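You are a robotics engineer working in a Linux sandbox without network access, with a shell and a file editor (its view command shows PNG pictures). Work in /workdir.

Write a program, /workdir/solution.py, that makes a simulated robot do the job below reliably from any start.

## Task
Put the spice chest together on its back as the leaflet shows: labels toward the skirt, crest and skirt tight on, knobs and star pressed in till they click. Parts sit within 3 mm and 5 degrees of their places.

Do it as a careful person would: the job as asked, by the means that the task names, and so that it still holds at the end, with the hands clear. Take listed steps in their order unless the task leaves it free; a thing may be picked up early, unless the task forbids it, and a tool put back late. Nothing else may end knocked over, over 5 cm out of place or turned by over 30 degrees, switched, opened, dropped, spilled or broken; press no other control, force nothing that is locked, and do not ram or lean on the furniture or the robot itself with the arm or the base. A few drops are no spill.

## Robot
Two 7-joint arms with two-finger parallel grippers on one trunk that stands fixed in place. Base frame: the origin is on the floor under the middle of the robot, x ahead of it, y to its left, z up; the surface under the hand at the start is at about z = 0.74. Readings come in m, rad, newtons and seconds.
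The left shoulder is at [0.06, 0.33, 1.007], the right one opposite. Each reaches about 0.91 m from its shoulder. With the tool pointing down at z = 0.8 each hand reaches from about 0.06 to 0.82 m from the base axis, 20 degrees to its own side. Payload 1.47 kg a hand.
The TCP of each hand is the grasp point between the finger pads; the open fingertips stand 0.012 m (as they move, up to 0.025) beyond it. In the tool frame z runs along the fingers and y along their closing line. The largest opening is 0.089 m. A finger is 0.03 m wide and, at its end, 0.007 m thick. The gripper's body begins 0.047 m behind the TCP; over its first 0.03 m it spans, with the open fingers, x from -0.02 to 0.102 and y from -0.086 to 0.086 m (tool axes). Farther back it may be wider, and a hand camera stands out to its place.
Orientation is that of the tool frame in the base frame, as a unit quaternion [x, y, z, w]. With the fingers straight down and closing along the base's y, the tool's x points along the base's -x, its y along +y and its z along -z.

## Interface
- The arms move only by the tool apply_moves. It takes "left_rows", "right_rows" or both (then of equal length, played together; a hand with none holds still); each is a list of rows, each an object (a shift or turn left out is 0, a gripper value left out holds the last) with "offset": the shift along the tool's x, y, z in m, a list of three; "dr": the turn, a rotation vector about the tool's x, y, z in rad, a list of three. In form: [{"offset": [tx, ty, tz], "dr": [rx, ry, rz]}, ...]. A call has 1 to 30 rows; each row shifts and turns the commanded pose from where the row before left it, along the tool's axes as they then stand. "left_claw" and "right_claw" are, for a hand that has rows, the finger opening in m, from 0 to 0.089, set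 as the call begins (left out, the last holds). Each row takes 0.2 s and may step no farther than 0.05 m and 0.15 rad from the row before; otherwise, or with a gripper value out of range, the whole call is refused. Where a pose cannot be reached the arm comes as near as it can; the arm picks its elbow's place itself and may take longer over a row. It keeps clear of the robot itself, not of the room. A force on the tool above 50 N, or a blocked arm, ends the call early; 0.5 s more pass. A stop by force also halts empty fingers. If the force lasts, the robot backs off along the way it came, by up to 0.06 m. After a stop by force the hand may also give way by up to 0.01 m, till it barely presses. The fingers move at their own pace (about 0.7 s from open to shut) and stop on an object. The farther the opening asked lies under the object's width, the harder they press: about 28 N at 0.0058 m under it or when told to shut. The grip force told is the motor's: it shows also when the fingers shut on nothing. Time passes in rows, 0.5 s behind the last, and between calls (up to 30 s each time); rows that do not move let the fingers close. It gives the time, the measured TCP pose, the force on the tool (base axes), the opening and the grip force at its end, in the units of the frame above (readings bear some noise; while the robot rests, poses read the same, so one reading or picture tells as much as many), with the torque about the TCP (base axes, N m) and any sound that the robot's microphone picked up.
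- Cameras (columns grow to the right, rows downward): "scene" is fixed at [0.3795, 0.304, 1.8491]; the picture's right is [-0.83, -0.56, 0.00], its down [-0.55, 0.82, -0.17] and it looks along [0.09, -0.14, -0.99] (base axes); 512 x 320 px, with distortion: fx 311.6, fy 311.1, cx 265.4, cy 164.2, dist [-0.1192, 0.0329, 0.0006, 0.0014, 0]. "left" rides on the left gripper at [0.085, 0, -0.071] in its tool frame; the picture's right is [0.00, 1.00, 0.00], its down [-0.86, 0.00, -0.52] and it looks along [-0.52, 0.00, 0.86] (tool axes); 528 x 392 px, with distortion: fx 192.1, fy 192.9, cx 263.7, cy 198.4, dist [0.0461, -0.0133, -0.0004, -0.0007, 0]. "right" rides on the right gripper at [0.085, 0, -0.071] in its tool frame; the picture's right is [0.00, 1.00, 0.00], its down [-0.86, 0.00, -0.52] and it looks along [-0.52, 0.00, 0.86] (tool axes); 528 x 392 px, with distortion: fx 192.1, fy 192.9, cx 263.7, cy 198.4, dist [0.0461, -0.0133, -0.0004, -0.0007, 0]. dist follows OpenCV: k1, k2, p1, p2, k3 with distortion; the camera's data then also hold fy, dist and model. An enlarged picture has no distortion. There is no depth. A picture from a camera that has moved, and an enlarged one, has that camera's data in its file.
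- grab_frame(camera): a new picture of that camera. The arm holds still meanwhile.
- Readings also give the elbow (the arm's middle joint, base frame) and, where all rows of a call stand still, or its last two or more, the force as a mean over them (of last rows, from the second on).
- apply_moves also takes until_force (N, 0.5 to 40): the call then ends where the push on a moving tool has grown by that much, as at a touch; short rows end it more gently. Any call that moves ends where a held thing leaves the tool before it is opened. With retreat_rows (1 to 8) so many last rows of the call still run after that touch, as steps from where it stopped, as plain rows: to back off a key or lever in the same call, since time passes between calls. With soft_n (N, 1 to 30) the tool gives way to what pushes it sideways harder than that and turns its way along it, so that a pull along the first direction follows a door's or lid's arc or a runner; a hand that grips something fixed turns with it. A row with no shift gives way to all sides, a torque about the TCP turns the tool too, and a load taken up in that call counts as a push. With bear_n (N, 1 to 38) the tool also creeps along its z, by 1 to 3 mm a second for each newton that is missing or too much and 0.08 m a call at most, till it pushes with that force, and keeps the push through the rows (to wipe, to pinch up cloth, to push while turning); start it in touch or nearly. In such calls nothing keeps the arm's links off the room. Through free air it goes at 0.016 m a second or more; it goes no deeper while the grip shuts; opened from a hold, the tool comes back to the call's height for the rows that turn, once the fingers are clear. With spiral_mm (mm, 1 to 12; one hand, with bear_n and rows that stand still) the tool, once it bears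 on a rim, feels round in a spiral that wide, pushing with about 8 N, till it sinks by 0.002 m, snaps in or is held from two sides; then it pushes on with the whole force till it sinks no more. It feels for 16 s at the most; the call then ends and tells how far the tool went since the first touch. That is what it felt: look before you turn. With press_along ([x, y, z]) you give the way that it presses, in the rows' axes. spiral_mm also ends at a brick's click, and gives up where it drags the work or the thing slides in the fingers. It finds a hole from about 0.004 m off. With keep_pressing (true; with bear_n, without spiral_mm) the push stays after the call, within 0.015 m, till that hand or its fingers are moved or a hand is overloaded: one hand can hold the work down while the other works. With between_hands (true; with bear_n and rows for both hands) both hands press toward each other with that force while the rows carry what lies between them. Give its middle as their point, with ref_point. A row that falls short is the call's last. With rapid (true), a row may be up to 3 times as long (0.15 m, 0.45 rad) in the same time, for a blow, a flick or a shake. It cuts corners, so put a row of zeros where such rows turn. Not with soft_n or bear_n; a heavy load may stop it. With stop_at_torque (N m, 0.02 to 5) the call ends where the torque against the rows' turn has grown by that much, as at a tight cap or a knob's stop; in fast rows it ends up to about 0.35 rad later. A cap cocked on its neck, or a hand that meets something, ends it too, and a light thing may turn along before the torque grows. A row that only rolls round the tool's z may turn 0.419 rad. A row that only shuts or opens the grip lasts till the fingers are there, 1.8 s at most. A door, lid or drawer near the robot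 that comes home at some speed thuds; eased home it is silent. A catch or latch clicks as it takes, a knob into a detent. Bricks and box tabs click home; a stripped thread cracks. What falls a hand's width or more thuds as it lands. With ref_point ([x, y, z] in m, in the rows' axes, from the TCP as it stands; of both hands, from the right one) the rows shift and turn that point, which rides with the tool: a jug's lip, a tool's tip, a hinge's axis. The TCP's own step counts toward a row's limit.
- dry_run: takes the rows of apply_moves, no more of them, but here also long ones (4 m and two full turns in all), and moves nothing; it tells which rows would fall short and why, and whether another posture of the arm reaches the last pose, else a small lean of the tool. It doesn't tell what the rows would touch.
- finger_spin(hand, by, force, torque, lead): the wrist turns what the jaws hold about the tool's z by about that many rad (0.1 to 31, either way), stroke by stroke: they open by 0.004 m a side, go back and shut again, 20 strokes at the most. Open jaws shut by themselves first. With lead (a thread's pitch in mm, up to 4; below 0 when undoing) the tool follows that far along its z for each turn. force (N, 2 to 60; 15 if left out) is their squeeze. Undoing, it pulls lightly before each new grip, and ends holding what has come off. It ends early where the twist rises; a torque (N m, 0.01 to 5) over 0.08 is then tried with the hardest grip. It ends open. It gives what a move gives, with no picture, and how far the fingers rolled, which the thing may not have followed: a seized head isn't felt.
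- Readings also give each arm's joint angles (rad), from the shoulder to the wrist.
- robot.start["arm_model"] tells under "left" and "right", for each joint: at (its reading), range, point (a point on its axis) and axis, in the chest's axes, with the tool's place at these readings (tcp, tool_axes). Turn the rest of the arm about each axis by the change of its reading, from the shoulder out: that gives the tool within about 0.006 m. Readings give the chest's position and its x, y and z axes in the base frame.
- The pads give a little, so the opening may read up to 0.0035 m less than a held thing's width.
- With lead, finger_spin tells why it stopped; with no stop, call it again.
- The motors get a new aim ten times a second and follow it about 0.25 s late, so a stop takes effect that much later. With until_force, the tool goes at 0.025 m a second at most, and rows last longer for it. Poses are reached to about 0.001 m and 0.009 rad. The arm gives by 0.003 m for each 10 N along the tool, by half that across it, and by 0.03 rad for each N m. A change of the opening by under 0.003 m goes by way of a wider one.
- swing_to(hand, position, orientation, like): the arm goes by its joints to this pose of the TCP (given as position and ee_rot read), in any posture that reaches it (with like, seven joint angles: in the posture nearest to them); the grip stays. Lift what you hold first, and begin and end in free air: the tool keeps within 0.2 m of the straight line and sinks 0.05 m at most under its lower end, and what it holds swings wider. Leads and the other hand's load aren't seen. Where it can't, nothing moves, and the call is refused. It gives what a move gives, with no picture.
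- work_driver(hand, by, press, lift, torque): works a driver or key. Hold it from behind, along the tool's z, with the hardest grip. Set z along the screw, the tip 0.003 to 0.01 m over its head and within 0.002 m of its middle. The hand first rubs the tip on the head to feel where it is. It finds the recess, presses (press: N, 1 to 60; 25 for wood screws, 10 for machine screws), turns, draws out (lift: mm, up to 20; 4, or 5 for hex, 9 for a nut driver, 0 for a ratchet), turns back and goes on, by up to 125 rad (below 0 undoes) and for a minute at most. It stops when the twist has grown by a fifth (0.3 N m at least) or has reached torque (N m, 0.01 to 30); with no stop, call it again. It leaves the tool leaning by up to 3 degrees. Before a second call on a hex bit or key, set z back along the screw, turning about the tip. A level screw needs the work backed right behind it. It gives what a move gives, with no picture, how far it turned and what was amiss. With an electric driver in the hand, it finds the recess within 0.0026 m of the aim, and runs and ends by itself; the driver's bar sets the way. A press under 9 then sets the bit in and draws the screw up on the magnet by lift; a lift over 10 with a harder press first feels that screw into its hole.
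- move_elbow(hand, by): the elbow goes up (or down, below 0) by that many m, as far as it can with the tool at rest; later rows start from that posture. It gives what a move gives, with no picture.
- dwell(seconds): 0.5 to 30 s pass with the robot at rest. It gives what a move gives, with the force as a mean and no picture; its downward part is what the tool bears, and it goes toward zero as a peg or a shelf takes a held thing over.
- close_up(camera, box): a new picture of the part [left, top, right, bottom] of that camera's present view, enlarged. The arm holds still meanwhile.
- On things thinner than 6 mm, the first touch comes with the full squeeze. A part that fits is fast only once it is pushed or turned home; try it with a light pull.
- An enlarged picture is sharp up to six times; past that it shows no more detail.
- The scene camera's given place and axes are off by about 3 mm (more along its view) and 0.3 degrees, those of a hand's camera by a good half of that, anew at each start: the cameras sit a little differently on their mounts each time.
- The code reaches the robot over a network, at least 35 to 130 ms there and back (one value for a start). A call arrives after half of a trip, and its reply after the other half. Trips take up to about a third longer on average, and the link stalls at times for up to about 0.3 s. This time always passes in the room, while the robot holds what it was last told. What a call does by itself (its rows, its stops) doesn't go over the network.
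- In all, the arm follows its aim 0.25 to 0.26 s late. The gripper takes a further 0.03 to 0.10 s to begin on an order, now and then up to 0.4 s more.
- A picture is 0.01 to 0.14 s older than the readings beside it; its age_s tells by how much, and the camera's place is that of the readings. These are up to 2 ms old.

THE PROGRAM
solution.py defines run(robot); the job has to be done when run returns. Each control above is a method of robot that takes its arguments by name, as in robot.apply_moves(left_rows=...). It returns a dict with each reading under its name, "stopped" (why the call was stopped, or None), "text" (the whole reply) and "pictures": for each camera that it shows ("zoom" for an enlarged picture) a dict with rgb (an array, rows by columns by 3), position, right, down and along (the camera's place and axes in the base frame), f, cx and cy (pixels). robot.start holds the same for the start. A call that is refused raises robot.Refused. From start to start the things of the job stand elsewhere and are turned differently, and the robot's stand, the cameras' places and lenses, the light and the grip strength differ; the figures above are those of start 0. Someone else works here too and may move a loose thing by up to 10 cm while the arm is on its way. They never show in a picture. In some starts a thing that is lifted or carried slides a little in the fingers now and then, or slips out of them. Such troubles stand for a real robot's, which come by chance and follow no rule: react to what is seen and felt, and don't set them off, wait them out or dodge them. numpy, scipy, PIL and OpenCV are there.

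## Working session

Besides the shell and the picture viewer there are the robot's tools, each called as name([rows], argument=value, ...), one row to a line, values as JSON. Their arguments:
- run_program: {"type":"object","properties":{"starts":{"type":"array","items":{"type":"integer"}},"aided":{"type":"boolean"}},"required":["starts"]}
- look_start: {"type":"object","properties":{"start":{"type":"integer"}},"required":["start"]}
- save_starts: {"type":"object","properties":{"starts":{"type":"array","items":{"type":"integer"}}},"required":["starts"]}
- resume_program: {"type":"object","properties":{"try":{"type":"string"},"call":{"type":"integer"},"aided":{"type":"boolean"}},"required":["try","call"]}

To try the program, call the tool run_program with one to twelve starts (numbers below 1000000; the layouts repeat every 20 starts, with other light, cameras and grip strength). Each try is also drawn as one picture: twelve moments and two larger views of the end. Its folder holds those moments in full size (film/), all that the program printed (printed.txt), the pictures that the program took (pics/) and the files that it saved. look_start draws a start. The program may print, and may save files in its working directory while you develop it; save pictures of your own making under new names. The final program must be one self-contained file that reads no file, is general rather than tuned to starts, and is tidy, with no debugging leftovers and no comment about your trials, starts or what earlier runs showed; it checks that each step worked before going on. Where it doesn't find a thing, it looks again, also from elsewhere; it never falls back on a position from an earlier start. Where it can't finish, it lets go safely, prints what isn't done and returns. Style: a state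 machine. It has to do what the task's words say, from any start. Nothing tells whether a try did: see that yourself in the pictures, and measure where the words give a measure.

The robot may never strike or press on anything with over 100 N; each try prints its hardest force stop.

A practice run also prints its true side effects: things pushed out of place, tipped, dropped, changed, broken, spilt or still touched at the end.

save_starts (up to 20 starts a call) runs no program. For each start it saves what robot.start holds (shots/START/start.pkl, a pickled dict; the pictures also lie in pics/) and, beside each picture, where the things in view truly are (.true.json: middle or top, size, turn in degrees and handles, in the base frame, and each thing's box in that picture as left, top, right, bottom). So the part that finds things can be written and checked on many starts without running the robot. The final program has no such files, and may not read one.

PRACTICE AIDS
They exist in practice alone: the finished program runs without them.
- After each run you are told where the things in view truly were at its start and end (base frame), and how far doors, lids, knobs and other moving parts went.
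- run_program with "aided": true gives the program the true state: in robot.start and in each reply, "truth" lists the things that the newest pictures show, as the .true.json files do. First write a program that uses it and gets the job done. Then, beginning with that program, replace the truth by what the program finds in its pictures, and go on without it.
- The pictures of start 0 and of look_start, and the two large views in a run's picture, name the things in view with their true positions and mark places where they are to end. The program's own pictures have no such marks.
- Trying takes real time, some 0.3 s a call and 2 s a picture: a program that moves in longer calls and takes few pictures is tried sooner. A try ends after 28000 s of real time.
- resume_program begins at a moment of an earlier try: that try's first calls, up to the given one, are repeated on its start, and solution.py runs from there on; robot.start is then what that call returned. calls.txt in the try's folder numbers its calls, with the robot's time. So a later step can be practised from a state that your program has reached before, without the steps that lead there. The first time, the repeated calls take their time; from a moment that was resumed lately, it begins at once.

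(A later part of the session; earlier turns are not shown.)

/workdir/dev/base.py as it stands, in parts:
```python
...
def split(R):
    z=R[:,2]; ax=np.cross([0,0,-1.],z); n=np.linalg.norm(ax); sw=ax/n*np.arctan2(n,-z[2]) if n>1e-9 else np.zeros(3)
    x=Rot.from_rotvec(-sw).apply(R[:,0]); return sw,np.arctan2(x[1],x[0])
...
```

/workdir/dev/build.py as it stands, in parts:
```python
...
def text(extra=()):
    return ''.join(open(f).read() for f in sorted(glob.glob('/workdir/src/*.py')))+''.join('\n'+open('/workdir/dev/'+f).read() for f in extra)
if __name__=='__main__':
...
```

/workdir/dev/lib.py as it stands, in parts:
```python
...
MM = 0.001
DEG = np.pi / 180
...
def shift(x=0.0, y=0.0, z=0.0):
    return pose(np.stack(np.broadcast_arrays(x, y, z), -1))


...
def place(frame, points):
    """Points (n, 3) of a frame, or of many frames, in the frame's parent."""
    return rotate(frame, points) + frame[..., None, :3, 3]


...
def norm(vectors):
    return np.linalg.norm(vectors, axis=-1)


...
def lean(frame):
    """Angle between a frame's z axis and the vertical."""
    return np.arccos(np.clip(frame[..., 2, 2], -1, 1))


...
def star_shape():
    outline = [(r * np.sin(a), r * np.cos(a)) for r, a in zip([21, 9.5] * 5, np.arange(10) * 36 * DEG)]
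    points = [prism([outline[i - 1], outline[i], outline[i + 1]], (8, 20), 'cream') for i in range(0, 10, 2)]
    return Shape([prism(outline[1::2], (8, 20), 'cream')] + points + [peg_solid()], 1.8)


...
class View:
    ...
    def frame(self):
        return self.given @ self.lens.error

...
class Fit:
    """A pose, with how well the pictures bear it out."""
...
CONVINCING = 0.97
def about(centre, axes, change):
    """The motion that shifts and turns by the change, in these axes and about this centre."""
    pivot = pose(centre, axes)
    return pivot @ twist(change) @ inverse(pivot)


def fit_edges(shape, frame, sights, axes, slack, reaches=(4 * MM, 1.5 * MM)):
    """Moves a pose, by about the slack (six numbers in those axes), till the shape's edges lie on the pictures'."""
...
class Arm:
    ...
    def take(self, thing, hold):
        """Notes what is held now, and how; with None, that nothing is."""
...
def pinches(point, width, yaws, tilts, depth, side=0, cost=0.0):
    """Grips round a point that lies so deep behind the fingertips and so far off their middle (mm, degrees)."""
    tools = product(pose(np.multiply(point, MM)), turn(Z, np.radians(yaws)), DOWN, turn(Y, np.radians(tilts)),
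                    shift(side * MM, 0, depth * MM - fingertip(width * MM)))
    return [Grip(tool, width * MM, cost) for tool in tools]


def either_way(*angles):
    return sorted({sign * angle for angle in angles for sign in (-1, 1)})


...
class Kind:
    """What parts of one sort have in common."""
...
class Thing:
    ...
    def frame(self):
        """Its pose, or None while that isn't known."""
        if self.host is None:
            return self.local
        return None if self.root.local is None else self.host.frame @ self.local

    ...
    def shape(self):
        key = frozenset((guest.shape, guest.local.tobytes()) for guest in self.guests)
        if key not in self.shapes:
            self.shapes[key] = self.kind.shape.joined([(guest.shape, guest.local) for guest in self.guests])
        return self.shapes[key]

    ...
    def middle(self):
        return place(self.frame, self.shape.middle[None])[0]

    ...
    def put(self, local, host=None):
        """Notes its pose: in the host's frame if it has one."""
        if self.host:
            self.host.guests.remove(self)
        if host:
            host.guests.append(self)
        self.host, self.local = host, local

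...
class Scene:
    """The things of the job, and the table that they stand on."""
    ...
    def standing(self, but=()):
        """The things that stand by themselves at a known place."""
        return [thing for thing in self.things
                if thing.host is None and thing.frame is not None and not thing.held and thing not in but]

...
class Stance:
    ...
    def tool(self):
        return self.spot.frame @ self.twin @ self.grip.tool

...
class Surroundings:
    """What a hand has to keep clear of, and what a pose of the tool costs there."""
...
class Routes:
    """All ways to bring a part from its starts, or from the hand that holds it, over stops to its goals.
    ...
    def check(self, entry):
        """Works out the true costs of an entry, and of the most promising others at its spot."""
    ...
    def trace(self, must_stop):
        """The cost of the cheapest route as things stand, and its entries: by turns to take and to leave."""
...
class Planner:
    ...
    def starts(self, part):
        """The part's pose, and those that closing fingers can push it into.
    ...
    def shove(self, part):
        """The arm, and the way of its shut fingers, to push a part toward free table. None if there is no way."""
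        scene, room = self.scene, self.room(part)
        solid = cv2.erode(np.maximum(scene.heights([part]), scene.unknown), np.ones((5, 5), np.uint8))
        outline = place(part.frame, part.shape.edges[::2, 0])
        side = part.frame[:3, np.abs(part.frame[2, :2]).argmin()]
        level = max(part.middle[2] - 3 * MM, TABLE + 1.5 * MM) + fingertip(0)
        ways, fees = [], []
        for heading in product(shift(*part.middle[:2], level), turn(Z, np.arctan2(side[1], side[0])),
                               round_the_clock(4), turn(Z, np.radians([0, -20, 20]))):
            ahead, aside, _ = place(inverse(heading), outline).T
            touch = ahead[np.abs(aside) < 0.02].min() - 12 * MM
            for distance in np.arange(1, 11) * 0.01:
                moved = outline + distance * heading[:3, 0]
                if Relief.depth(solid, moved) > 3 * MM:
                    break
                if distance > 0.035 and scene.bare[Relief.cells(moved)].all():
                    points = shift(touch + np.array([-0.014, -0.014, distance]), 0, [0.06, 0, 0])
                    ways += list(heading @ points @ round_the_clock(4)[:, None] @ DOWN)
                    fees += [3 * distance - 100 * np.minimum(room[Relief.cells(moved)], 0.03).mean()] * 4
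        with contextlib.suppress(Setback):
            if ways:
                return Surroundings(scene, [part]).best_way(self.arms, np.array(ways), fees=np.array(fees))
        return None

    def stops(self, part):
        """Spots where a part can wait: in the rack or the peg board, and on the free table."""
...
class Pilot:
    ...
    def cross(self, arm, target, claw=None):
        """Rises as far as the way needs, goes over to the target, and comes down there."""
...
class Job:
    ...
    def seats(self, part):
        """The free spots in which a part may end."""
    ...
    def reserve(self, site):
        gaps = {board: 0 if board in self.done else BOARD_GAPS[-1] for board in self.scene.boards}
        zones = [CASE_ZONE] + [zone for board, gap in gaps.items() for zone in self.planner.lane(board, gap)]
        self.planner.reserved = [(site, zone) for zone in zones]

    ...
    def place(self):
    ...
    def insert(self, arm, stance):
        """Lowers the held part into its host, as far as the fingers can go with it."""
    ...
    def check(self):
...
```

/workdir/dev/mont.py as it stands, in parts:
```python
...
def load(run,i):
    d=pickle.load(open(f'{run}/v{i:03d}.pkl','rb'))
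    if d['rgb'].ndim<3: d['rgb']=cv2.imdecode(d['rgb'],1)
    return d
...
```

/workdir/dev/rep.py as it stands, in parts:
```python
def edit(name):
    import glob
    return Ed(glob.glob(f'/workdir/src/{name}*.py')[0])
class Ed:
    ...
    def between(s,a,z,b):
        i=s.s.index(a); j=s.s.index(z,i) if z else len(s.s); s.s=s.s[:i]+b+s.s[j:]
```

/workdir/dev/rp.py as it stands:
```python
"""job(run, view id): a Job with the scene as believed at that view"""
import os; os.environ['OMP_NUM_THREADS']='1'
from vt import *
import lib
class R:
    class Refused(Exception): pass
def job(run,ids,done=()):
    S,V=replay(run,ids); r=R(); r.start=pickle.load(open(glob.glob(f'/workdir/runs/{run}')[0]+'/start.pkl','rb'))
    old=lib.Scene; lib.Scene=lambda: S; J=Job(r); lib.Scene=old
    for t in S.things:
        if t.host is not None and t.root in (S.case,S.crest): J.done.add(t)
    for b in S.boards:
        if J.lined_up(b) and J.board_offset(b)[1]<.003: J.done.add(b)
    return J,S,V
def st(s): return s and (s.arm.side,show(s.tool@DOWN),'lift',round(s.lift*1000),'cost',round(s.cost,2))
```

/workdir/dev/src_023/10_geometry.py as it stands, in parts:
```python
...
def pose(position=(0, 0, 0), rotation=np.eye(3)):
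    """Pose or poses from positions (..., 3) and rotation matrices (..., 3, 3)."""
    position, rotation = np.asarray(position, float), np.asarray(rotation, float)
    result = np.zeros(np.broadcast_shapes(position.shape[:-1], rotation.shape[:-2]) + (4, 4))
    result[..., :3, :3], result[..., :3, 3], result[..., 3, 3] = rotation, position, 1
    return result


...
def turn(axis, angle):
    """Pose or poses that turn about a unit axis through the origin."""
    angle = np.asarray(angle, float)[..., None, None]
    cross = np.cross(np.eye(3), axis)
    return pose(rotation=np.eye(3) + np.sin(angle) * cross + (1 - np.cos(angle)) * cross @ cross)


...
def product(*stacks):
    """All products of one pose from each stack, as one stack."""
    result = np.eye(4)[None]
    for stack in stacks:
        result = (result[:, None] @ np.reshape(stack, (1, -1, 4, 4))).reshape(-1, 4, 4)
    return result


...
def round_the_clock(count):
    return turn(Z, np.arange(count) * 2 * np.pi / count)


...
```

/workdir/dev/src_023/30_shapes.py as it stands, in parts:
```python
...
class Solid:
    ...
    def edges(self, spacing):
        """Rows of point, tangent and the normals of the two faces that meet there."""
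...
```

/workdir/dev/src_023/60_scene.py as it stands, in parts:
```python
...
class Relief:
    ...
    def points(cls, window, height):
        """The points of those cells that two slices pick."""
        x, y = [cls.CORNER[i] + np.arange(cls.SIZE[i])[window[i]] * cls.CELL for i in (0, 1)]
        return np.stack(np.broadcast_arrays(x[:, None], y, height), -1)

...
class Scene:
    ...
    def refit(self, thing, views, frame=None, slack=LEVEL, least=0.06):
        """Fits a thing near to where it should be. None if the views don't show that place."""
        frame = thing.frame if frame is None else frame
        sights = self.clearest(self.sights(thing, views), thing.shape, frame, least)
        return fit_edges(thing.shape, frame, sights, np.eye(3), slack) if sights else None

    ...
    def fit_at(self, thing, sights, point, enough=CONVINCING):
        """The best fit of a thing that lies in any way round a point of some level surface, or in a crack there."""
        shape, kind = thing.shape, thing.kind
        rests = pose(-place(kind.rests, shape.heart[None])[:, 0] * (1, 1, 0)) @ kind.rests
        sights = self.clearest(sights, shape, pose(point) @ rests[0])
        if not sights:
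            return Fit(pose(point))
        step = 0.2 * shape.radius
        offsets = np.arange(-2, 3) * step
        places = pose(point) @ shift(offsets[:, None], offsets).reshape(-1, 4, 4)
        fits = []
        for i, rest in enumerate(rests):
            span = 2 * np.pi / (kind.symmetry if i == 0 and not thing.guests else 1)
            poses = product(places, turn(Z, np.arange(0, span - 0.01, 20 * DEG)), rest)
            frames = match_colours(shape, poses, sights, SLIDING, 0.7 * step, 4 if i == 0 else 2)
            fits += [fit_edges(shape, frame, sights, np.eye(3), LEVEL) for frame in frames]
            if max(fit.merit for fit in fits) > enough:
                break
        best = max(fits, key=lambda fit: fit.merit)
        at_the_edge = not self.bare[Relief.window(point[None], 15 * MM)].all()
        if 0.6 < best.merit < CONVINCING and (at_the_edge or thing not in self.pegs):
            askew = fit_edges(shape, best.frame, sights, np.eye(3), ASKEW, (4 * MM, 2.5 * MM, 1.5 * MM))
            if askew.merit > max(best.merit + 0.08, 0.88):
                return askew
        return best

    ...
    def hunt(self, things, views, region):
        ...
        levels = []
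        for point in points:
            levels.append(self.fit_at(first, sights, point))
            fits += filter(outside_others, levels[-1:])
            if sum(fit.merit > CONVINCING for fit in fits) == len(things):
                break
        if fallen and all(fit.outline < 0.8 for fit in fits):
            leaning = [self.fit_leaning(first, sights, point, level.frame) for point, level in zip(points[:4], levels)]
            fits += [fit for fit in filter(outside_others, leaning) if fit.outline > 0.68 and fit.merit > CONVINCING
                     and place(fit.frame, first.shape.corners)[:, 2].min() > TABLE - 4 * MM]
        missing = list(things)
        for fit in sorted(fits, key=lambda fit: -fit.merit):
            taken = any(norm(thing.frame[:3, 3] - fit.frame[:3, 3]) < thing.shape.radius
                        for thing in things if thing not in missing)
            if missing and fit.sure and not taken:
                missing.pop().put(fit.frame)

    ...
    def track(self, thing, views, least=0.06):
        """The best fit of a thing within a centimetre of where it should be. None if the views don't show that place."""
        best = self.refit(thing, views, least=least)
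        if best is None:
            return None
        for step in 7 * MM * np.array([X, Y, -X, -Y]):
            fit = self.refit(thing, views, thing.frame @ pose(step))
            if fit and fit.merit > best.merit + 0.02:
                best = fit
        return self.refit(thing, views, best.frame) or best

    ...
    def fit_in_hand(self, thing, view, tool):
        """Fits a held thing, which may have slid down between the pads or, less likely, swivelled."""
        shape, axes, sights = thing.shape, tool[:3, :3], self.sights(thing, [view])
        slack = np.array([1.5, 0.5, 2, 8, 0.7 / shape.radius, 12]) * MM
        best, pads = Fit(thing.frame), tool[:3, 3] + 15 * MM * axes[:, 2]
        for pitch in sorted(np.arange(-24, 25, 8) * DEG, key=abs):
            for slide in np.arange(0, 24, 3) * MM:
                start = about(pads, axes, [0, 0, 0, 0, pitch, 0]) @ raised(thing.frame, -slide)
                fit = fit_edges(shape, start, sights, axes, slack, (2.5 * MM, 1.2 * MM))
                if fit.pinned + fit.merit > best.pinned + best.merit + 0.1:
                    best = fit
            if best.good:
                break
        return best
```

View /tmp/b.png

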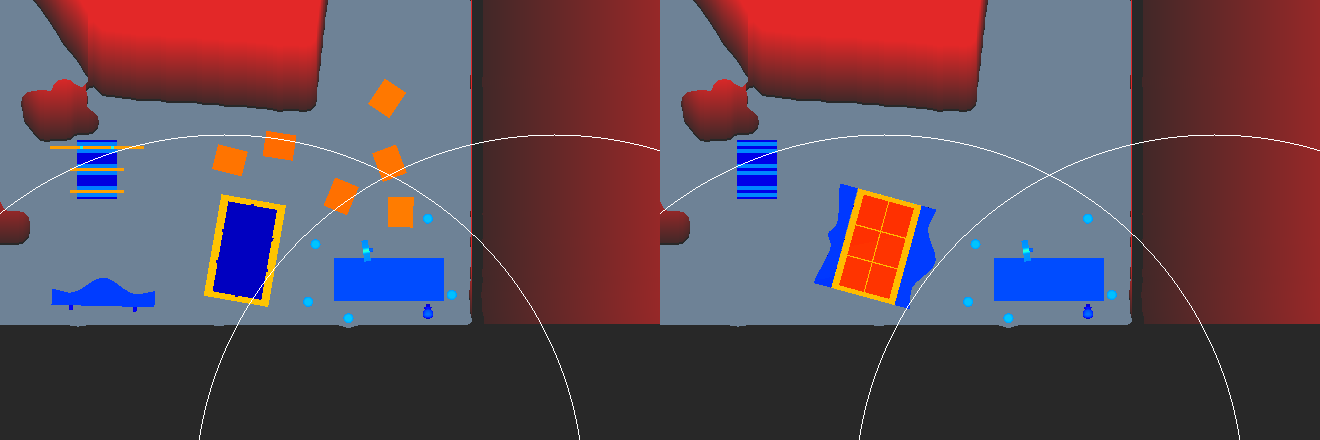

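View /tmp/a.png

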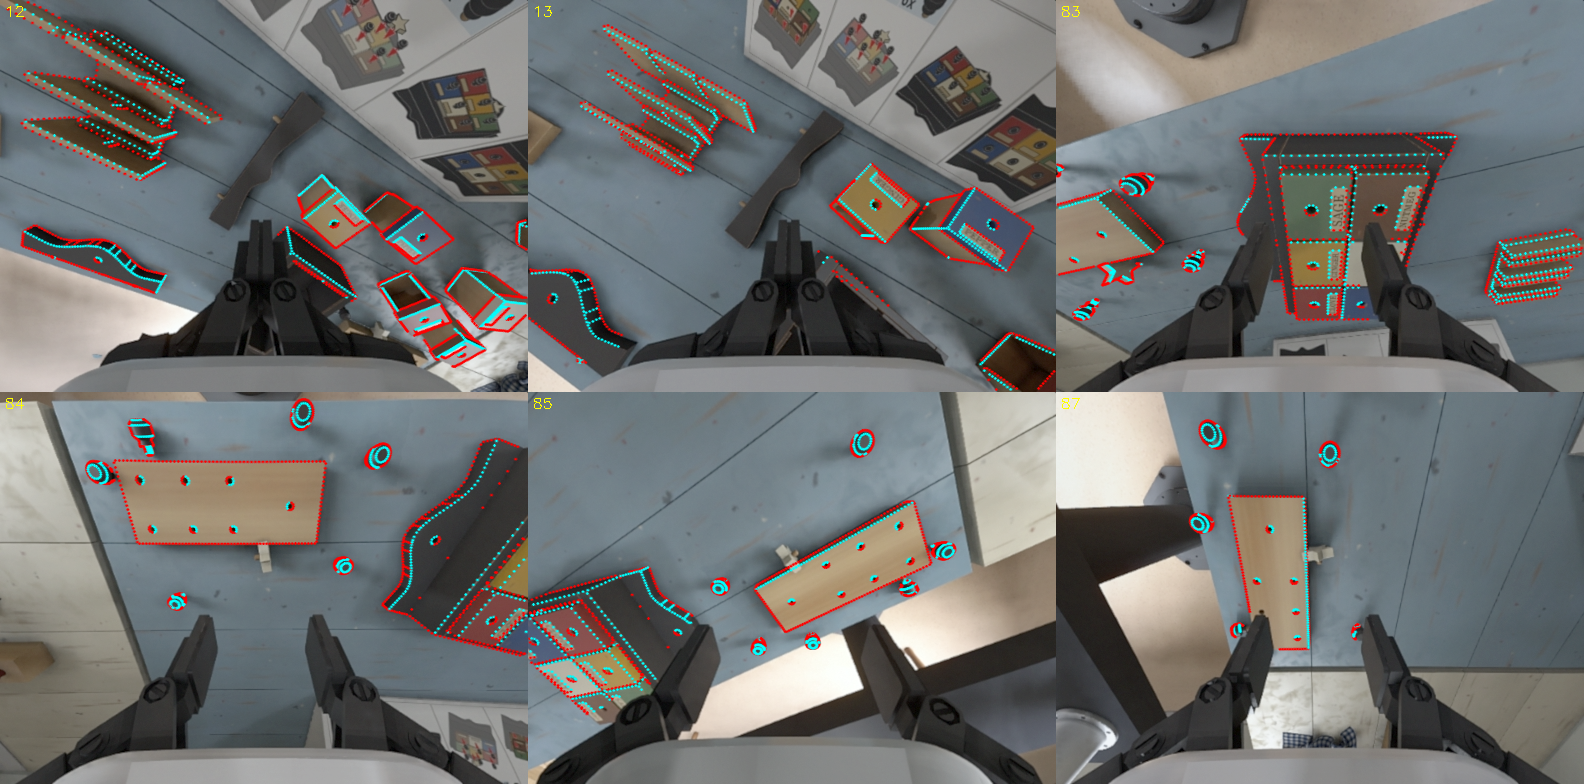

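```bash
cd /workdir; cat src/55_parts.py; cat dev/mock.py; ls runs | grep -E "^0(19|2[0-3])" | tr '\n' ' '
```

```text
# ---------------------------------------------------------------------------------------------
# The parts, and how they can be gripped
# ---------------------------------------------------------------------------------------------

@dataclass(eq=False)
class Grip:
    """The tool's pose in a part's frame, the width between the pads, and the price of using it."""
    tool: np.ndarray
    width: float
    cost: float = 0.0


def pinches(point, width, yaws, tilts, depth, side=0, cost=0.0):
    """Grips round a point that lies so deep behind the fingertips and so far off their middle (mm, degrees)."""
    tools = product(pose(np.multiply(point, MM)), turn(Z, np.radians(yaws)), DOWN, turn(Y, np.radians(tilts)),
                    shift(side * MM, 0, depth * MM - fingertip(width * MM)))
    return [Grip(tool, width * MM, cost) for tool in tools]


def either_way(*angles):
    return sorted({sign * angle for angle in angles for sign in (-1, 1)})


@dataclass(eq=False)
class Kind:
    """What parts of one sort have in common."""
    shape: Shape
    symmetry: int = 1               # it looks the same in so many turns about its z axis
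    tumbles: tuple = ()             # other ways to lie than upright: degrees about its x, after a turn about its z
    grips: tuple = ()
    give: tuple = (Z, 0, 0)         # closing fingers may turn it about this axis by so many degrees; lying, by so many
    steady: tuple = (0,)            # the ways to lie in which it may be put down on the table

    def __post_init__(self):
        self.twins = round_the_clock(self.symmetry)
        rests = np.array([turn(X, tilt * DEG) @ turn(Z, spin * DEG) for tilt, spin in ((0, 0), *self.tumbles)])
        self.rests = shift(z=-place(rests, self.shape.corners)[..., 2].min(-1)) @ rests


def drawer_kind(colour):
    grips = pinches((0, 0, 25), 55.8, (90, 270), either_way(120, 135, 150, 165, 180), 10, cost=0.45)
    for width, yaws, cost in (50, (0, 180), 0), (60, (90, 270), 0.05):
        grips += pinches((0, 0, 62), width, yaws, either_way(0, 15, 30), 12, cost=cost)
        grips += pinches((0, 0, 62), width, yaws, either_way(0, 15, 30, 45, 60, 75, 90), 5, cost=cost + 0.15)
    return Kind(drawer_shape(colour), tumbles=((88, 0), (88, 90), (88, 180), (88, 270), (180, 0)), grips=grips,
                give=(Z, 20, 30), steady=range(6))


def knob_kind():
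    tilts = np.arange(-165, 181, 15)
    grips = pinches((0, 0, 20), 19.1, 0, 0, 8.5)
    for side, depth in [*itertools.product((0, -9, 9), (6.5, 4)), (0, 2)]:
        grips += pinches((0, 0, 20), 19.1, 0, tilts, depth, side, 0.01 * abs(side) + 0.04 * (8.5 - depth))
    return Kind(knob_shape(), 12, ((72, 0), (90, 0), (137, 0), (180, 0)), grips, (Z, 0, 30), (1, 2, 3))


def star_kind():
    grips = (pinches((0, 2, 14), 37.9, (0, 180), 0, 4) + pinches((0, 2, 17), 37.9, (0, 180), (-15, 0, 15), 3.5, cost=0.1)
             + pinches((0, 2, 15), 37.9, (0, 180), either_way(30, 45, 60, 90, 120, 135, 150, 180), 6, cost=0.4))
    return Kind(star_shape(), 5, ((28.5, 0), (90, 0), (180, 0)), grips, (Z, 8, 30), (1, 2))


def board_kind(outline, marks=()):
    apex, end = outline[0][1], outline[-1][1]
    grips = pinches((0, apex / 2, 8), apex, (0, 180), 0, 5.5)
    grips += pinches((0, apex / 2, 10), apex, (0, 180), (-15, 15), 3.5, cost=0.2)
    for x in (-94, 94):
        grips += pinches((x, end / 2, 8), end, (0, 180), 0, 5.5, cost=1.2)
    return Kind(board_shape(outline, marks), grips=grips, give=(Z, 10, 0))


def divider_kind(shape, depth, asides):
    """A standing divider is pinched by its faces; one that lies flat is spanned from edge to edge, off its middle."""
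    grips = pinches((0, 0, 56 - depth / 2), 6, (0, 180), (-15, 0, 15), depth / 2)
    for x in either_way(*asides):
        spans = pinches((x, -28, 0), 56, (0, 180), 0, 1.5, cost=0.01 * (abs(x) - min(asides)))
        grips += [Grip(turn(X, -np.pi / 2) @ grip.tool, grip.width, grip.cost) for grip in spans]
    return Kind(shape, 2, ((90, 0),), grips, (X, 7, 0), (1,))


def case_kind():
    return Kind(case_shape(), 2, grips=pinches((0, 57.5, 45), 14.8, (0, 180), (-15, 0, 15), 15))


class Thing:
    """Something on the table. One that sits in a host is part of the host's shape and moves with it."""

    def __init__(self, name, kind):
        self.name, self.kind = name, kind
        self.host, self.local, self.guests = None, None, []
        self.held = self.handled = False
        self.shapes = {frozenset(): kind.shape}

    @property
    def root(self):
        return self.host.root if self.host else self

    @property
    def frame(self):
        """Its pose, or None while that isn't known."""
        if self.host is None:
            return self.local
        return None if self.root.local is None else self.host.frame @ self.local

    @property
    def shape(self):
        key = frozenset((guest.shape, guest.local.tobytes()) for guest in self.guests)
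        if key not in self.shapes:
            self.shapes[key] = self.kind.shape.joined([(guest.shape, guest.local) for guest in self.guests])
        return self.shapes[key]

    @property
    def middle(self):
        return place(self.frame, self.shape.middle[None])[0]

    @property
    def corners(self):
        return place(self.frame, self.shape.corners)

    def put(self, local, host=None):
        """Notes its pose: in the host's frame if it has one."""
        if self.host:
            self.host.guests.remove(self)
        if host:
            host.guests.append(self)
        self.host, self.local = host, local

    def turn_round(self):
        """Takes the other end of a symmetric thing for its front; nothing really moves."""
        half = turn(Z, np.pi)
        self.local = self.local @ half
        for guest in self.guests:
            guest.local = half @ guest.local

    @contextlib.contextmanager
    def by_itself(self):
        """For a while it doesn't count as part of its host."""
        local, host = self.local, self.host
        self.put(self.frame)
        try:
            yield
        finally:
            self.put(local, host)
"""oracle mock: python mock.py 0,1,2 [v]"""
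import os; os.environ['OMP_NUM_THREADS']='1'
from vt import *
import lib,sys,traceback
V=len(sys.argv)>2
class Refused(Exception): pass
class Fake:
    Refused=Refused
    def __init__(s,n):
        f=run_dir(n)+'/start.pkl'
        s.start=pickle.load(open(f if os.path.exists(f) else f'/workdir/shots/{n}/start.pkl','rb')); s.state={k:v for k,v in s.start.items() if k.startswith(('left_','right_'))}
        s.t=0; s.calls=0; s.pics=0; s.job=None; s.warn=[]
    def tool(s,h): return pose(s.state[h+'_position'],Rotation.from_quat(s.state[h+'_ee_rot']).as_matrix())
    def set(s,h,T): s.state[h+'_joint angles']=getattr(s.job.rig,h).chain.solve(T[None])[0][0].tolist(); s.state[h+'_position']=T[:3,3].tolist(); s.state[h+'_ee_rot']=Rotation.from_matrix(T[:3,:3]).as_quat().tolist()
    def reply(s,text=''): s.calls+=1; s.t+=.1; return {**s.state,'stopped':None,'text':text,'time':s.t}
    def check(s,h,path,what):
        J=s.job; arm=getattr(J.rig,h)
        good=arm.chain.solve(path[-1:])[1]
        if not good.all(): s.warn.append(f'{s.now} {what} {h} unreachable {show(path[-1]@DOWN)}')
        if J.scene.bare is None or s.now in('PLACE','PRESS','PUSH'): return
        but=[J.part] if s.now=='GRIP' and J.part else []
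        with (J.part.by_itself() if but and not J.part.held else contextlib.nullcontext()): H=J.scene.heights(but)
        hd=Hand.at(s.state[h+'_grip_width']); pts=np.r_[hd.finger_points,hd.palm_points]
        if arm.load and s.now!='GRIP': pts=np.r_[pts,place(inverse(arm.hold.tool),arm.load.shape.edges[:,0])]
        d=Relief.depth(H,place(path,pts))[1:].max(initial=-1); u=Relief.depth(J.scene.unknown,place(path,pts))[1:].max(initial=-1)
        if d>0.0005 or u>0.0005: s.warn.append(f'{s.now} {J.part and J.part.name} {what} {h} hits {d*1000:.1f} unknown {u*1000:.1f}')
    def apply_moves(s,**k):
        h='left' if 'left_rows' in k else 'right'; T=s.tool(h); P=[T]; text=''
        for r in k[h+'_rows']:
            if norm(np.array(r['offset']))>.05 or norm(np.array(r['dr']))>.15: raise RuntimeError('row too long')
            T=T@twist(np.r_[r['offset'],r['dr']]); P.append(T); s.t+=max(.2,norm(np.array(r['offset']))/.025 if 'until_force' in k else 0)
        s.t+=.5
        if h+'_claw' in k:
            c=k[h+'_claw']; s.state[h+'_grip_width']=s.job.stance.grip.width if c==0 and s.now=='GRIP' else c; s.t+=.4*(len(P)==2)
        s.check(h,np.array(P),'rows'); s.set(h,T)
        if s.now=='PRESS': text='heard: snap'
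        return s.reply(text)
    def swing_to(s,hand,position,orientation,like):
        arm=getattr(s.job.rig,hand); q0=arm.chain.solve(s.tool(hand)[None])[0][0]; q1=np.array(like)
        s.check(hand,arm.chain.forward(np.linspace(q0,q1,20))[0],'swing'); s.t+=1.2+np.abs(q1-q0).max()/.9
        s.set(hand,pose(position,Rotation.from_quat(orientation).as_matrix())); return s.reply()
    def pic(s,h):
        p=dict(s.start['pictures'][h]); F=s.tool(h)@getattr(s.job.rig,h).mount
        p['position'],p['right'],p['down'],p['along']=F[:3,3],F[:3,0],F[:3,1],F[:3,2]; s.pics+=1; s.t+=.8; return p
    def grab_frame(s,camera): return {'pictures':{camera:s.pic(camera)}}
    def close_up(s,camera,box): return {'pictures':{'zoom':s.pic(camera)}}
def trial(n):
    d=pickle.load(open(f'/tmp/scene{n}.pkl','rb')); R=Fake(n); J=R.job=Job(R); S=J.scene
    def map_table(views): S.bare,S.unknown=d['bare'],d['unknown']
    def review(views,region=None):
        if J.surveys and J.part and J.part.frame is None: raise RuntimeError('lost')
    def hunt_lost(views,region=None,but=()):
        if not J.surveys:
            for t,f in zip(S.things,d['frames']):
                t.local=f
                if f is None and t in S.knobs: print('  missing',t.name); J.done.add(t); S.knobs.remove(t); S.pegs.remove(t)
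    S.map_table,S.review,S.hunt_lost,S.adjust=map_table,review,hunt_lost,lambda *a: None
    S.confirm=S.identify=lambda t,v: True; S.is_turned=lambda t,v: False
    S.refit=lambda t,v,frame=None,**k: Fit(t.frame,1,1)
    S.fit_in_hand=lambda t,v,tool: Fit(t.frame,1,1)
    lib.calibrate=lambda *a: True
    moves=[]; cpu=collections.Counter()
    for st in State:
        def wrapper(f=getattr(J,st.name.lower()),st=st):
            R.now=st.name; t0=time.process_time()
            if st is State.PLACE:
                c=J.stance; moves.append(f"{J.part.name.split()[0]}{'' if c.spot in J.goals else '*'}:{c.arm.side[0]}{round(lean(c.tool@DOWN)/DEG) or ''}"+(f"^{c.lift*1000:.0f}" if c.lift else ''))
            if st is State.GRIP: c=J.stance; moves.append(f"<{round(lean(c.tool@DOWN)/DEG) or ''}"+(f"/{c.spot.cost:.1f}" if c.spot.cost else '')+'>')
            try: return f()
            finally:
                dt=time.process_time()-t0; cpu[st.name]+=dt
                if V and (dt>1 or sys.argv[2]=='vv'): print('   ',st.name,J.part and J.part.name,round(dt,1))
        setattr(J,st.name.lower(),wrapper)
    try: J.run()
    except Exception: traceback.print_exc(limit=-4)
    print(n,'time',round(R.t),'calls',R.calls,'pics',R.pics,'cpu',{k:round(v) for k,v in cpu.items() if v>2}); print('  ',' '.join(moves).replace('> ','>').replace('<>',''))
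    for w in R.warn[:6]: print('   !',w)
    if len(R.warn)>6: print('   ! ...',len(R.warn))
    return J
if __name__=='__main__':
    for n in map(int,sys.argv[1].split(',')): trial(n)
019_start16 019_start17 019_start18 019_start19 019_start21 019_start22 019_start24 019_start25 019_start26 019_start27 019_start28 019_start30 020_start28 021_start41 021_start48 022_start40 022_start42 022_start43 022_start45 022_start46 022_start47 022_start49 022_start50 022_start51 022_start52 022_start53 022_start55 023_start134 023_start60 023_start63 023_start65 023_start66 023_start68 023_start70 023_start71 023_start72 023_start75 023_start78 023_start79 
```

```bash
cd /workdir/dev; grep -h "GRIP star\|PLACE star\|tipped" ../runs/0{19,23}*/log.txt | cut -c1-150 | grep -A3 "'star'" | head -50; cat > /tmp/t10.py <<'E'
import sys; sys.path.insert(0,'/workdir/dev')
from rp import *
J,S,V=job('023_start75',[83])
J.reserve(S.case.frame)
for F in (S.star.frame, shift(.03,.04)@S.star.frame):
    S.star.put(F); P=J.planner; part=S.star
    sur=Surroundings(S,[part]); R=Routes(part,P.arms,sur,P.starts(part),P.stops(part),J.seats(part),{})
    print('rough take',R.take[R.is_start].min(), 'n',np.isfinite(R.take[R.is_start]).sum(), R.take.shape)
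    for i in range(400):
        cost,entries=R.trace(False)
        d=[e for e in entries if not R.checked[e]]
        if i%50==0 or not d: print(i,round(cost,2),[tuple(map(int,e)) for e in entries])
        if not d or not cost<20: break
        for e in d: R.check(e)
    print(i,cost,'take',R.take[R.is_start].min(),np.isfinite(R.take[R.is_start]).sum())
E
python /tmp/t10.py
```

```text
[  39 c24]     first hunt; missing [] tipped [('star', 90), ('knob', 72)]
[  38 c24]     first hunt; missing [] tipped []
[  38 c24]     first hunt; missing [] tipped []
[ 506 c302] GRIP star l tool (468.9 -205.4 774.0 179.0 0.0) lift 0.00 open 52.90 cost 0.12 table 
rough take 1.8580681074691323 n 112 (228, 5, 40, 2)
0 23.95 [(6, 1, 35, 1), (42, 1, 35, 1)]
0 23.951668767638246 take 1.8580681074691323 112
rough take 1.8586568931128302 n 96 (228, 5, 40, 2)
0 23.95 [(6, 1, 35, 1), (42, 1, 35, 1)]
0 23.952264496350214 take 1.8586568931128302 96
```

```bash
cd /workdir/dev; cat > /tmp/t11.py <<'E'
import sys; sys.path.insert(0,'/workdir/dev')
from vt import *
import shutil,os
src={}
for f in sorted(glob.glob('/workdir/runs/0*/scene1.pkl')):
    n=int(f.split('start')[1].split('/')[0]); src[n%20]=f
print(sorted(src)); os.makedirs('/workdir/dev/scenes',exist_ok=True)
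rows=collections.defaultdict(list); gaps=collections.defaultdict(list)
for n,f in sorted(src.items()):
    d=pickle.load(open(f,'rb')); shutil.copy(f,f'/workdir/dev/scenes/{n}.pkl'); S=Scene()
    for t,l in zip(S.things,d['frames']): t.local=l
    o=S.long.middle
    for t in S.standing():
        k=t.name.split()[-1]; rows[k].append(np.r_[(t.middle-o)[:2]*1000,t.middle[:2]*1000,lean(t.frame)/DEG])
        P=place(t.frame,t.shape.edges[:,0])[:,:2]
        gaps[k].append(min(norm(P[:,None]-place(u.frame,u.shape.edges[::2,0])[:,:2]).min() for u in S.standing([t]))*1000)
for k,r in rows.items():
    r=np.array(r); print(k,len(r),'rel',np.percentile(r[:,0],[0,10,50,90,100]).round(),np.percentile(r[:,1],[0,10,50,90,100]).round(),'lean',collections.Counter(r[:,4].round(-1).astype(int).tolist()),'gaps',np.percentile(gaps[k],[0,10,50]).round())
E
python /tmp/t11.py; sed -n '/def star_shape/,/^def /p' ../src/30_shapes.py; sed -n '/^def fingertip/,$p' ../src/30_shapes.py
```

```text
[0, 1, 2, 3, 4, 5, 6, 7, 8, 9, 10, 11, 12, 13, 14, 15, 16, 17, 18, 19]
case 20 rel [-207. -189. -138.  -94.  -66.] [-348. -319. -284. -233. -212.] lean Counter({0: 20}) gaps [19. 24. 33.]
rack 20 rel [-44. -44. -44. -44. -44.] [-0. -0. -0.  0.  0.] lean Counter({0: 20}) gaps [29. 32. 50.]
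board 20 rel [-265. -264. -264. -263. -263.] [-586. -586. -585. -585. -584.] lean Counter({0: 20}) gaps [0. 1. 4.]
drawer 120 rel [-304. -209.  -76.   72.  171.] [-749. -685. -570. -373. -155.] lean Counter({0: 120}) gaps [ 1. 13. 29.]
crest 20 rel [-294. -236. -186. -167. -156.] [-93. -58. -18.  11.  72.] lean Counter({0: 20}) gaps [24. 29. 43.]
skirt 20 rel [-334. -309. -292. -265. -124.] [-288. -152.   -1.   54.  107.] lean Counter({0: 20}) gaps [28. 30. 46.]
star 20 rel [-341. -329. -281.  -40.   75.] [-721. -590. -415. -251. -194.] lean Counter({0: 19, 90: 1}) gaps [ 2.  2. 28.]
knob 120 rel [-348. -331. -203.   23.  130.] [-761. -706. -506. -359. -169.] lean Counter({0: 110, 140: 4, 70: 4, 180: 1, 130: 1}) gaps [ 0. 14. 31.]
def star_shape():
    outline = [(r * np.sin(a), r * np.cos(a)) for r, a in zip([21, 9.5] * 5, np.arange(10) * 36 * DEG)]
    points = [prism([outline[i - 1], outline[i], outline[i + 1]], (8, 20), 'cream') for i in range(0, 10, 2)]
    return Shape([prism(outline[1::2], (8, 20), 'cream')] + points + [peg_solid()], 1.8)


RACK_SLOTS = (44, 0, -44)
RACK_DEPTH = 14 * MM


def rack_shape():
def fingertip(width):
    """How far the fingertips stand beyond the TCP at that opening."""
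    return np.sqrt(0.056 ** 2 - (width / 2 - 0.009) ** 2) - 0.031


def finger_solids(width):
    pad, tip = width / 2 / MM, fingertip(width) / MM
    solids = []
    for s in (-1, 1):
        knuckle = [(x, s * y, z) for x in (-11, 11) for y in (pad, pad + 17) for z in (tip - 55, tip - 40)]
        link = [(x, s * y, z) for x in (-14, 14) for y, z in ((50 + 0.82 * pad, tip - 63), (50 + 0.82 * pad, tip - 75), (30, -70))]
        solids += [box(16, (s * pad, s * (pad + 7)), (tip - 40, tip), 'any'),
                   box(7.5, (s * pad, s * (pad + 13)), (tip - 45, tip - 10), 'any'), Solid(knuckle + link, 'any')]
    return solids


def palm_solids():
    return [box(21, 50, (-75, -47), 'any'), box(34, 52, (-150, -75), 'any'), box((68, 103), 18, (-90, -53), 'any'),
            box((30, 100), 20, (-150, -90), 'any'), lathe([(45, -150), (48, -290)], 'any', sides=8)]


class Hand(Body):
    """The gripper with its camera at one opening, and points on it for checking clearances."""

    known = {}

    def __init__(self, width):
        fingers, palm = finger_solids(width), palm_solids()
        super().__init__(fingers + palm)
        self.finger_points = self.wire(fingers, 6 * MM)
        self.palm_points = self.wire(palm, 18 * MM)

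    @staticmethod
    def wire(solids, spacing):
        return np.concatenate([np.r_[solid.edges(spacing)[:, 0], solid.hull.points] for solid in solids])

    @classmethod
    def at(cls, width):
        key = round(width / MM)
        if key not in cls.known:
            cls.known[key] = cls(key * MM)
        return cls.known[key]
```

```bash
cd /workdir/dev && cat > /tmp/e2.py <<'E'
import sys; sys.path.insert(0,'/workdir/dev')
from rep import edit
with edit('55') as r:
    r('''    grips = (pinches((0, 2, 14), 37.9''','''    """The star is gripped between one point and two or, where it stands on edge, between two opposite points."""
    grips = (pinches((0, 2, 14), 37.9''')
    r('''    return Kind(star_shape(), 5,''','''    for side in (-8, 8):
        grips += pinches((0, 6.5, 14), 39.9, (90, 270), either_way(30, 45, 60, 120, 135, 150), 5, side, 0.5)
    return Kind(star_shape(), 5,''')
with edit('60') as r:
    r('''        for step in 7 * MM * np.array([X, Y, -X, -Y]):
            fit = self.refit(thing, views, thing.frame @ pose(step))
''','''        for step in 7 * MM * thing.bearings[:, :3, 0]:
            fit = self.refit(thing, views, pose(step) @ thing.frame)
''')
    r('''            fits += [fit for fit in filter(outside_others, leaning) if fit.outline > 0.68 and fit.merit > CONVINCING
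''','''            least = max([CONVINCING] + [fit.merit + 0.1 for fit in fits])
            fits += [fit for fit in filter(outside_others, leaning) if fit.outline > 0.68 and fit.merit > least
''')
    r.between('''        """Fits a held thing, which may have slid''','''        return best''','''        """Fits a held thing, which may have slid down between the pads or, less likely, sideways or round."""
        shape, axes, sights = thing.shape, tool[:3, :3], self.sights(thing, [view])
        slack = np.array([1.5, 0.5, 2, 8, 0.7 / shape.radius, 12]) * MM
        best, pads = Fit(thing.frame), tool[:3, 3] + 15 * MM * axes[:, 2]
        mishaps = [(0, pitch) for pitch in either_way(0, 8, 16, 24)] + [(aside, 0) for aside in either_way(3, 6, 9, 12)]
        for aside, pitch in sorted(mishaps, key=norm):
            for slide in np.arange(0, 24, 3):
                moved = pose((aside * np.cross(axes[:, 1], Z) - slide * Z) * MM) @ thing.frame
                start = about(pads, axes, [0, 0, 0, 0, pitch * DEG, 0]) @ moved
                fit = fit_edges(shape, start, sights, axes, slack, (2.5 * MM, 1.2 * MM))
                if fit.pinned + fit.merit > best.pinned + best.merit + 0.1:
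                    best = fit
            if best.good:
                break
''')
with edit('55') as r:
    r('''    def put(self, local, host=None):''','''    @property
    def bearings(self):
        """The four turns about the vertical that face its sides."""
        side = self.frame[:3, np.abs(self.frame[2, :2]).argmin()]
        return turn(Z, np.arctan2(side[1], side[0])) @ round_the_clock(4)

    def put(self, local, host=None):''')
with edit('65') as r:
    r('''        side = part.frame[:3, np.abs(part.frame[2, :2]).argmin()]
''','')
    r('''product(shift(*part.middle[:2], level), turn(Z, np.arctan2(side[1], side[0])),
                               round_the_clock(4), turn(Z, np.radians([0, -20, 20]))):''','''product(shift(*part.middle[:2], level), part.bearings, turn(Z, np.radians([0, -20, 20]))):''')
E
python /tmp/e2.py; cat rep.py; tail -22 ../src/60_scene.py; cat ../src/10_geometry.py | sed -n 5,91p; cat ../src/20_kinematics.py
```

```text
def edit(name):
    import glob
    return Ed(glob.glob(f'/workdir/src/{name}*.py')[0])
class Ed:
    def __init__(s,p): s.p=p; s.s=open(p).read()
    def __enter__(s): return s
    def __exit__(s,t,*a):
        if t is None: open(s.p,'w').write(s.s)
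    def __call__(s,a,b):
        assert s.s.count(a)==1,(s.s.count(a),a); s.s=s.s.replace(a,b)
    def between(s,a,z,b):
        i=s.s.index(a); j=s.s.index(z,i) if z else len(s.s); s.s=s.s[:i]+b+s.s[j:]
            self.hunt_lost(views, but=self.pegs)
        self.adjust(views, lenses)
        self.map_table(views)
        self.review(views)
        self.map_table(views)

    def fit_in_hand(self, thing, view, tool):
        """Fits a held thing, which may have slid down between the pads or, less likely, sideways or round."""
        shape, axes, sights = thing.shape, tool[:3, :3], self.sights(thing, [view])
        slack = np.array([1.5, 0.5, 2, 8, 0.7 / shape.radius, 12]) * MM
        best, pads = Fit(thing.frame), tool[:3, 3] + 15 * MM * axes[:, 2]
        mishaps = [(0, pitch) for pitch in either_way(0, 8, 16, 24)] + [(aside, 0) for aside in either_way(3, 6, 9, 12)]
        for aside, pitch in sorted(mishaps, key=norm):
            for slide in np.arange(0, 24, 3):
                moved = pose((aside * np.cross(axes[:, 1], Z) - slide * Z) * MM) @ thing.frame
                start = about(pads, axes, [0, 0, 0, 0, pitch * DEG, 0]) @ moved
                fit = fit_edges(shape, start, sights, axes, slack, (2.5 * MM, 1.2 * MM))
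                if fit.pinned + fit.merit > best.pinned + best.merit + 0.1:
                    best = fit
            if best.good:
                break
        return best
# ---------------------------------------------------------------------------------------------

def pose(position=(0, 0, 0), rotation=np.eye(3)):
    """Pose or poses from positions (..., 3) and rotation matrices (..., 3, 3)."""
    position, rotation = np.asarray(position, float), np.asarray(rotation, float)
    result = np.zeros(np.broadcast_shapes(position.shape[:-1], rotation.shape[:-2]) + (4, 4))
    result[..., :3, :3], result[..., :3, 3], result[..., 3, 3] = rotation, position, 1
    return result


def shift(x=0.0, y=0.0, z=0.0):
    return pose(np.stack(np.broadcast_arrays(x, y, z), -1))


def turn(axis, angle):
    """Pose or poses that turn about a unit axis through the origin."""
    angle = np.asarray(angle, float)[..., None, None]
    cross = np.cross(np.eye(3), axis)
    return pose(rotation=np.eye(3) + np.sin(angle) * cross + (1 - np.cos(angle)) * cross @ cross)


def twist(vector):
    """Pose or poses from six numbers: a shift and a rotation vector."""
    vector = np.asarray(vector, float)
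    rotation = Rotation.from_rotvec(vector[..., 3:].reshape(-1, 3)).as_matrix()
    return pose(vector[..., :3], rotation.reshape(vector.shape[:-1] + (3, 3)))


def untwist(frame):
    vector = Rotation.from_matrix(frame[..., :3, :3].reshape(-1, 3, 3)).as_rotvec()
    return np.concatenate([frame[..., :3, 3], vector.reshape(frame.shape[:-2] + (3,))], -1)


def inverse(frame):
    back = np.swapaxes(frame[..., :3, :3], -1, -2)
    return pose(-(back @ frame[..., :3, 3:])[..., 0], back)


def rotate(frame, vectors):
    return vectors @ np.swapaxes(frame[..., :3, :3], -1, -2)


def place(frame, points):
    """Points (n, 3) of a frame, or of many frames, in the frame's parent."""
    return rotate(frame, points) + frame[..., None, :3, 3]


def product(*stacks):
    """All products of one pose from each stack, as one stack."""
    result = np.eye(4)[None]
    for stack in stacks:
        result = (result[:, None] @ np.reshape(stack, (1, -1, 4, 4))).reshape(-1, 4, 4)
    return result


def norm(vectors):
    return np.linalg.norm(vectors, axis=-1)


def unit(vectors):
    return vectors / np.maximum(norm(vectors), 1e-12)[..., None]


def wrap(angle):
    return (angle + np.pi) % (2 * np.pi) - np.pi


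def round_the_clock(count):
    return turn(Z, np.arange(count) * 2 * np.pi / count)


def raised(frame, height):
    return shift(z=height) @ frame


def apart(a, b):
    """Distance and angle between poses."""
    trace = np.einsum('...ij,...ij->...', a[..., :3, :3], b[..., :3, :3])
    return norm(a[..., :3, 3] - b[..., :3, 3]), np.arccos(np.clip((trace - 1) / 2, -1, 1))


def lean(frame):
    """Angle between a frame's z axis and the vertical."""
    return np.arccos(np.clip(frame[..., 2, 2], -1, 1))


DOWN = turn(X, np.pi)


# ---------------------------------------------------------------------------------------------
# Kinematics
# ---------------------------------------------------------------------------------------------

class Chain:
    """Forward and inverse kinematics of one arm, for stacks of postures or poses."""

    JOINT_MARGIN = 0.15
    WRIST_REACH, FULL_REACH = 0.638, 0.6475     # from shoulder to wrist: with a margin, and stretched out
    UNDER_WRIST = np.array([(x, y, -62) for x in range(-60, 61, 20) for y in range(-60, 61, 20) if np.hypot(x, y) < 65]) * MM

    def __init__(self, start, side):
        model = start['arm_model'][side]
        chest = pose(start['chest position'], np.transpose(start['chest axes']))
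        self.at = np.array(model['at'])
        self.limits = np.array(model['range']).T
        self.points = place(chest, np.array(model['point']))
        self.axes = unit(rotate(chest, np.array(model['axis'])))
        axes = Rotation.from_matrix(np.transpose(model['tool_axes'])).as_matrix()
        self.tool = chest @ pose(model['tcp'], axes)
        self.shoulder = self.points[0]
        self.sense = np.sign(self.axes[0, 2])

    def forward(self, joints):
        """Tool poses, and the points and axes of all joints."""
        frame, points, axes = np.eye(4), [], []
        for i, (point, axis) in enumerate(zip(self.points, self.axes)):
            frame = frame @ pose(point) @ turn(axis, joints[..., i] - self.at[i]) @ pose(-point)
            points.append(frame[..., :3, :3] @ point + frame[..., :3, 3])
            axes.append(frame[..., :3, :3] @ axis)
        return frame @ self.tool, np.stack(points, -2), np.stack(axes, -2)

    def under_wrist(self, joints):
        """Points on the underside of the wrist, which hangs low when the tool leans outward."""
        return self.forward(joints)[1][..., 5, None, :] + self.UNDER_WRIST

    def stretch(self, tools):
        """Rough distance from the shoulder to the wrist, as a share of what the arm can span."""
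        along = tools[..., :3, 2]
        flange = tools[..., :3, 3] - 0.247 * along - self.shoulder
        forearm = unit(flange) - 0.35 * Z
        outward = unit(forearm - np.sum(forearm * along, -1, keepdims=True) * along)
        return norm(flange - 0.076 * outward) / self.WRIST_REACH

    def solve(self, tools, reach=WRIST_REACH):
        """Postures with the elbow up for a stack of tool poses, and which of them are good."""
        offset = tools[:, :3, 3] - self.shoulder
        azimuth = np.arctan2(offset[:, 1], offset[:, 0])
        side = tools[:, :3, 1]
        yaw = np.arctan2(side[:, 0], -side[:, 1])
        outward = np.sum(tools[:, :2, 2] * unit(offset[:, :2]), -1)
        joints = np.zeros((len(tools), 7))
        joints[:, 0] = self.sense * azimuth
        joints[:, 3] = 1.2
        joints[:, 5] = 1.2 - 1.5 * np.arcsin(np.clip(outward, -1, 1))
        joints[:, 6] = -self.sense * wrap(yaw - azimuth)
        upright = np.array([0, 0, 0.5, 0, 0.15, 0, 0])
        for step in range(22):
            tool, points, axes = self.forward(joints)
            spin = untwist(tools @ inverse(tool))[:, 3:]
            error = np.concatenate([tools[:, :3, 3] - tool[:, :3, 3], 0.3 * spin], -1)
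            rows = np.concatenate([np.cross(axes, tool[:, None, :3, 3] - points), 0.3 * axes], -1)
            columns = np.swapaxes(rows, 1, 2)
            pull = -upright * joints * (step < 16)
            wanted = error[..., None] - columns @ pull[..., None]
            change = pull + (rows @ np.linalg.solve(columns @ rows + 1e-4 * np.eye(6), wanted))[..., 0]
            joints += change / np.maximum(1, np.abs(change).max(-1, keepdims=True) / 0.4)
        joints[:, 6] = wrap(joints[:, 6])
        inside = (joints > self.limits[0] + self.JOINT_MARGIN) & (joints < self.limits[1] - self.JOINT_MARGIN)
        span = norm(points[:, 4] - self.shoulder)
        good = (inside.all(-1) & (norm(error) < 0.5 * MM) & (span < reach) & (span > 0.19)
                & (np.abs(joints[:, 2]) < 0.9) & (np.abs(joints[:, 4]) < 1.9))
        return joints, good
```

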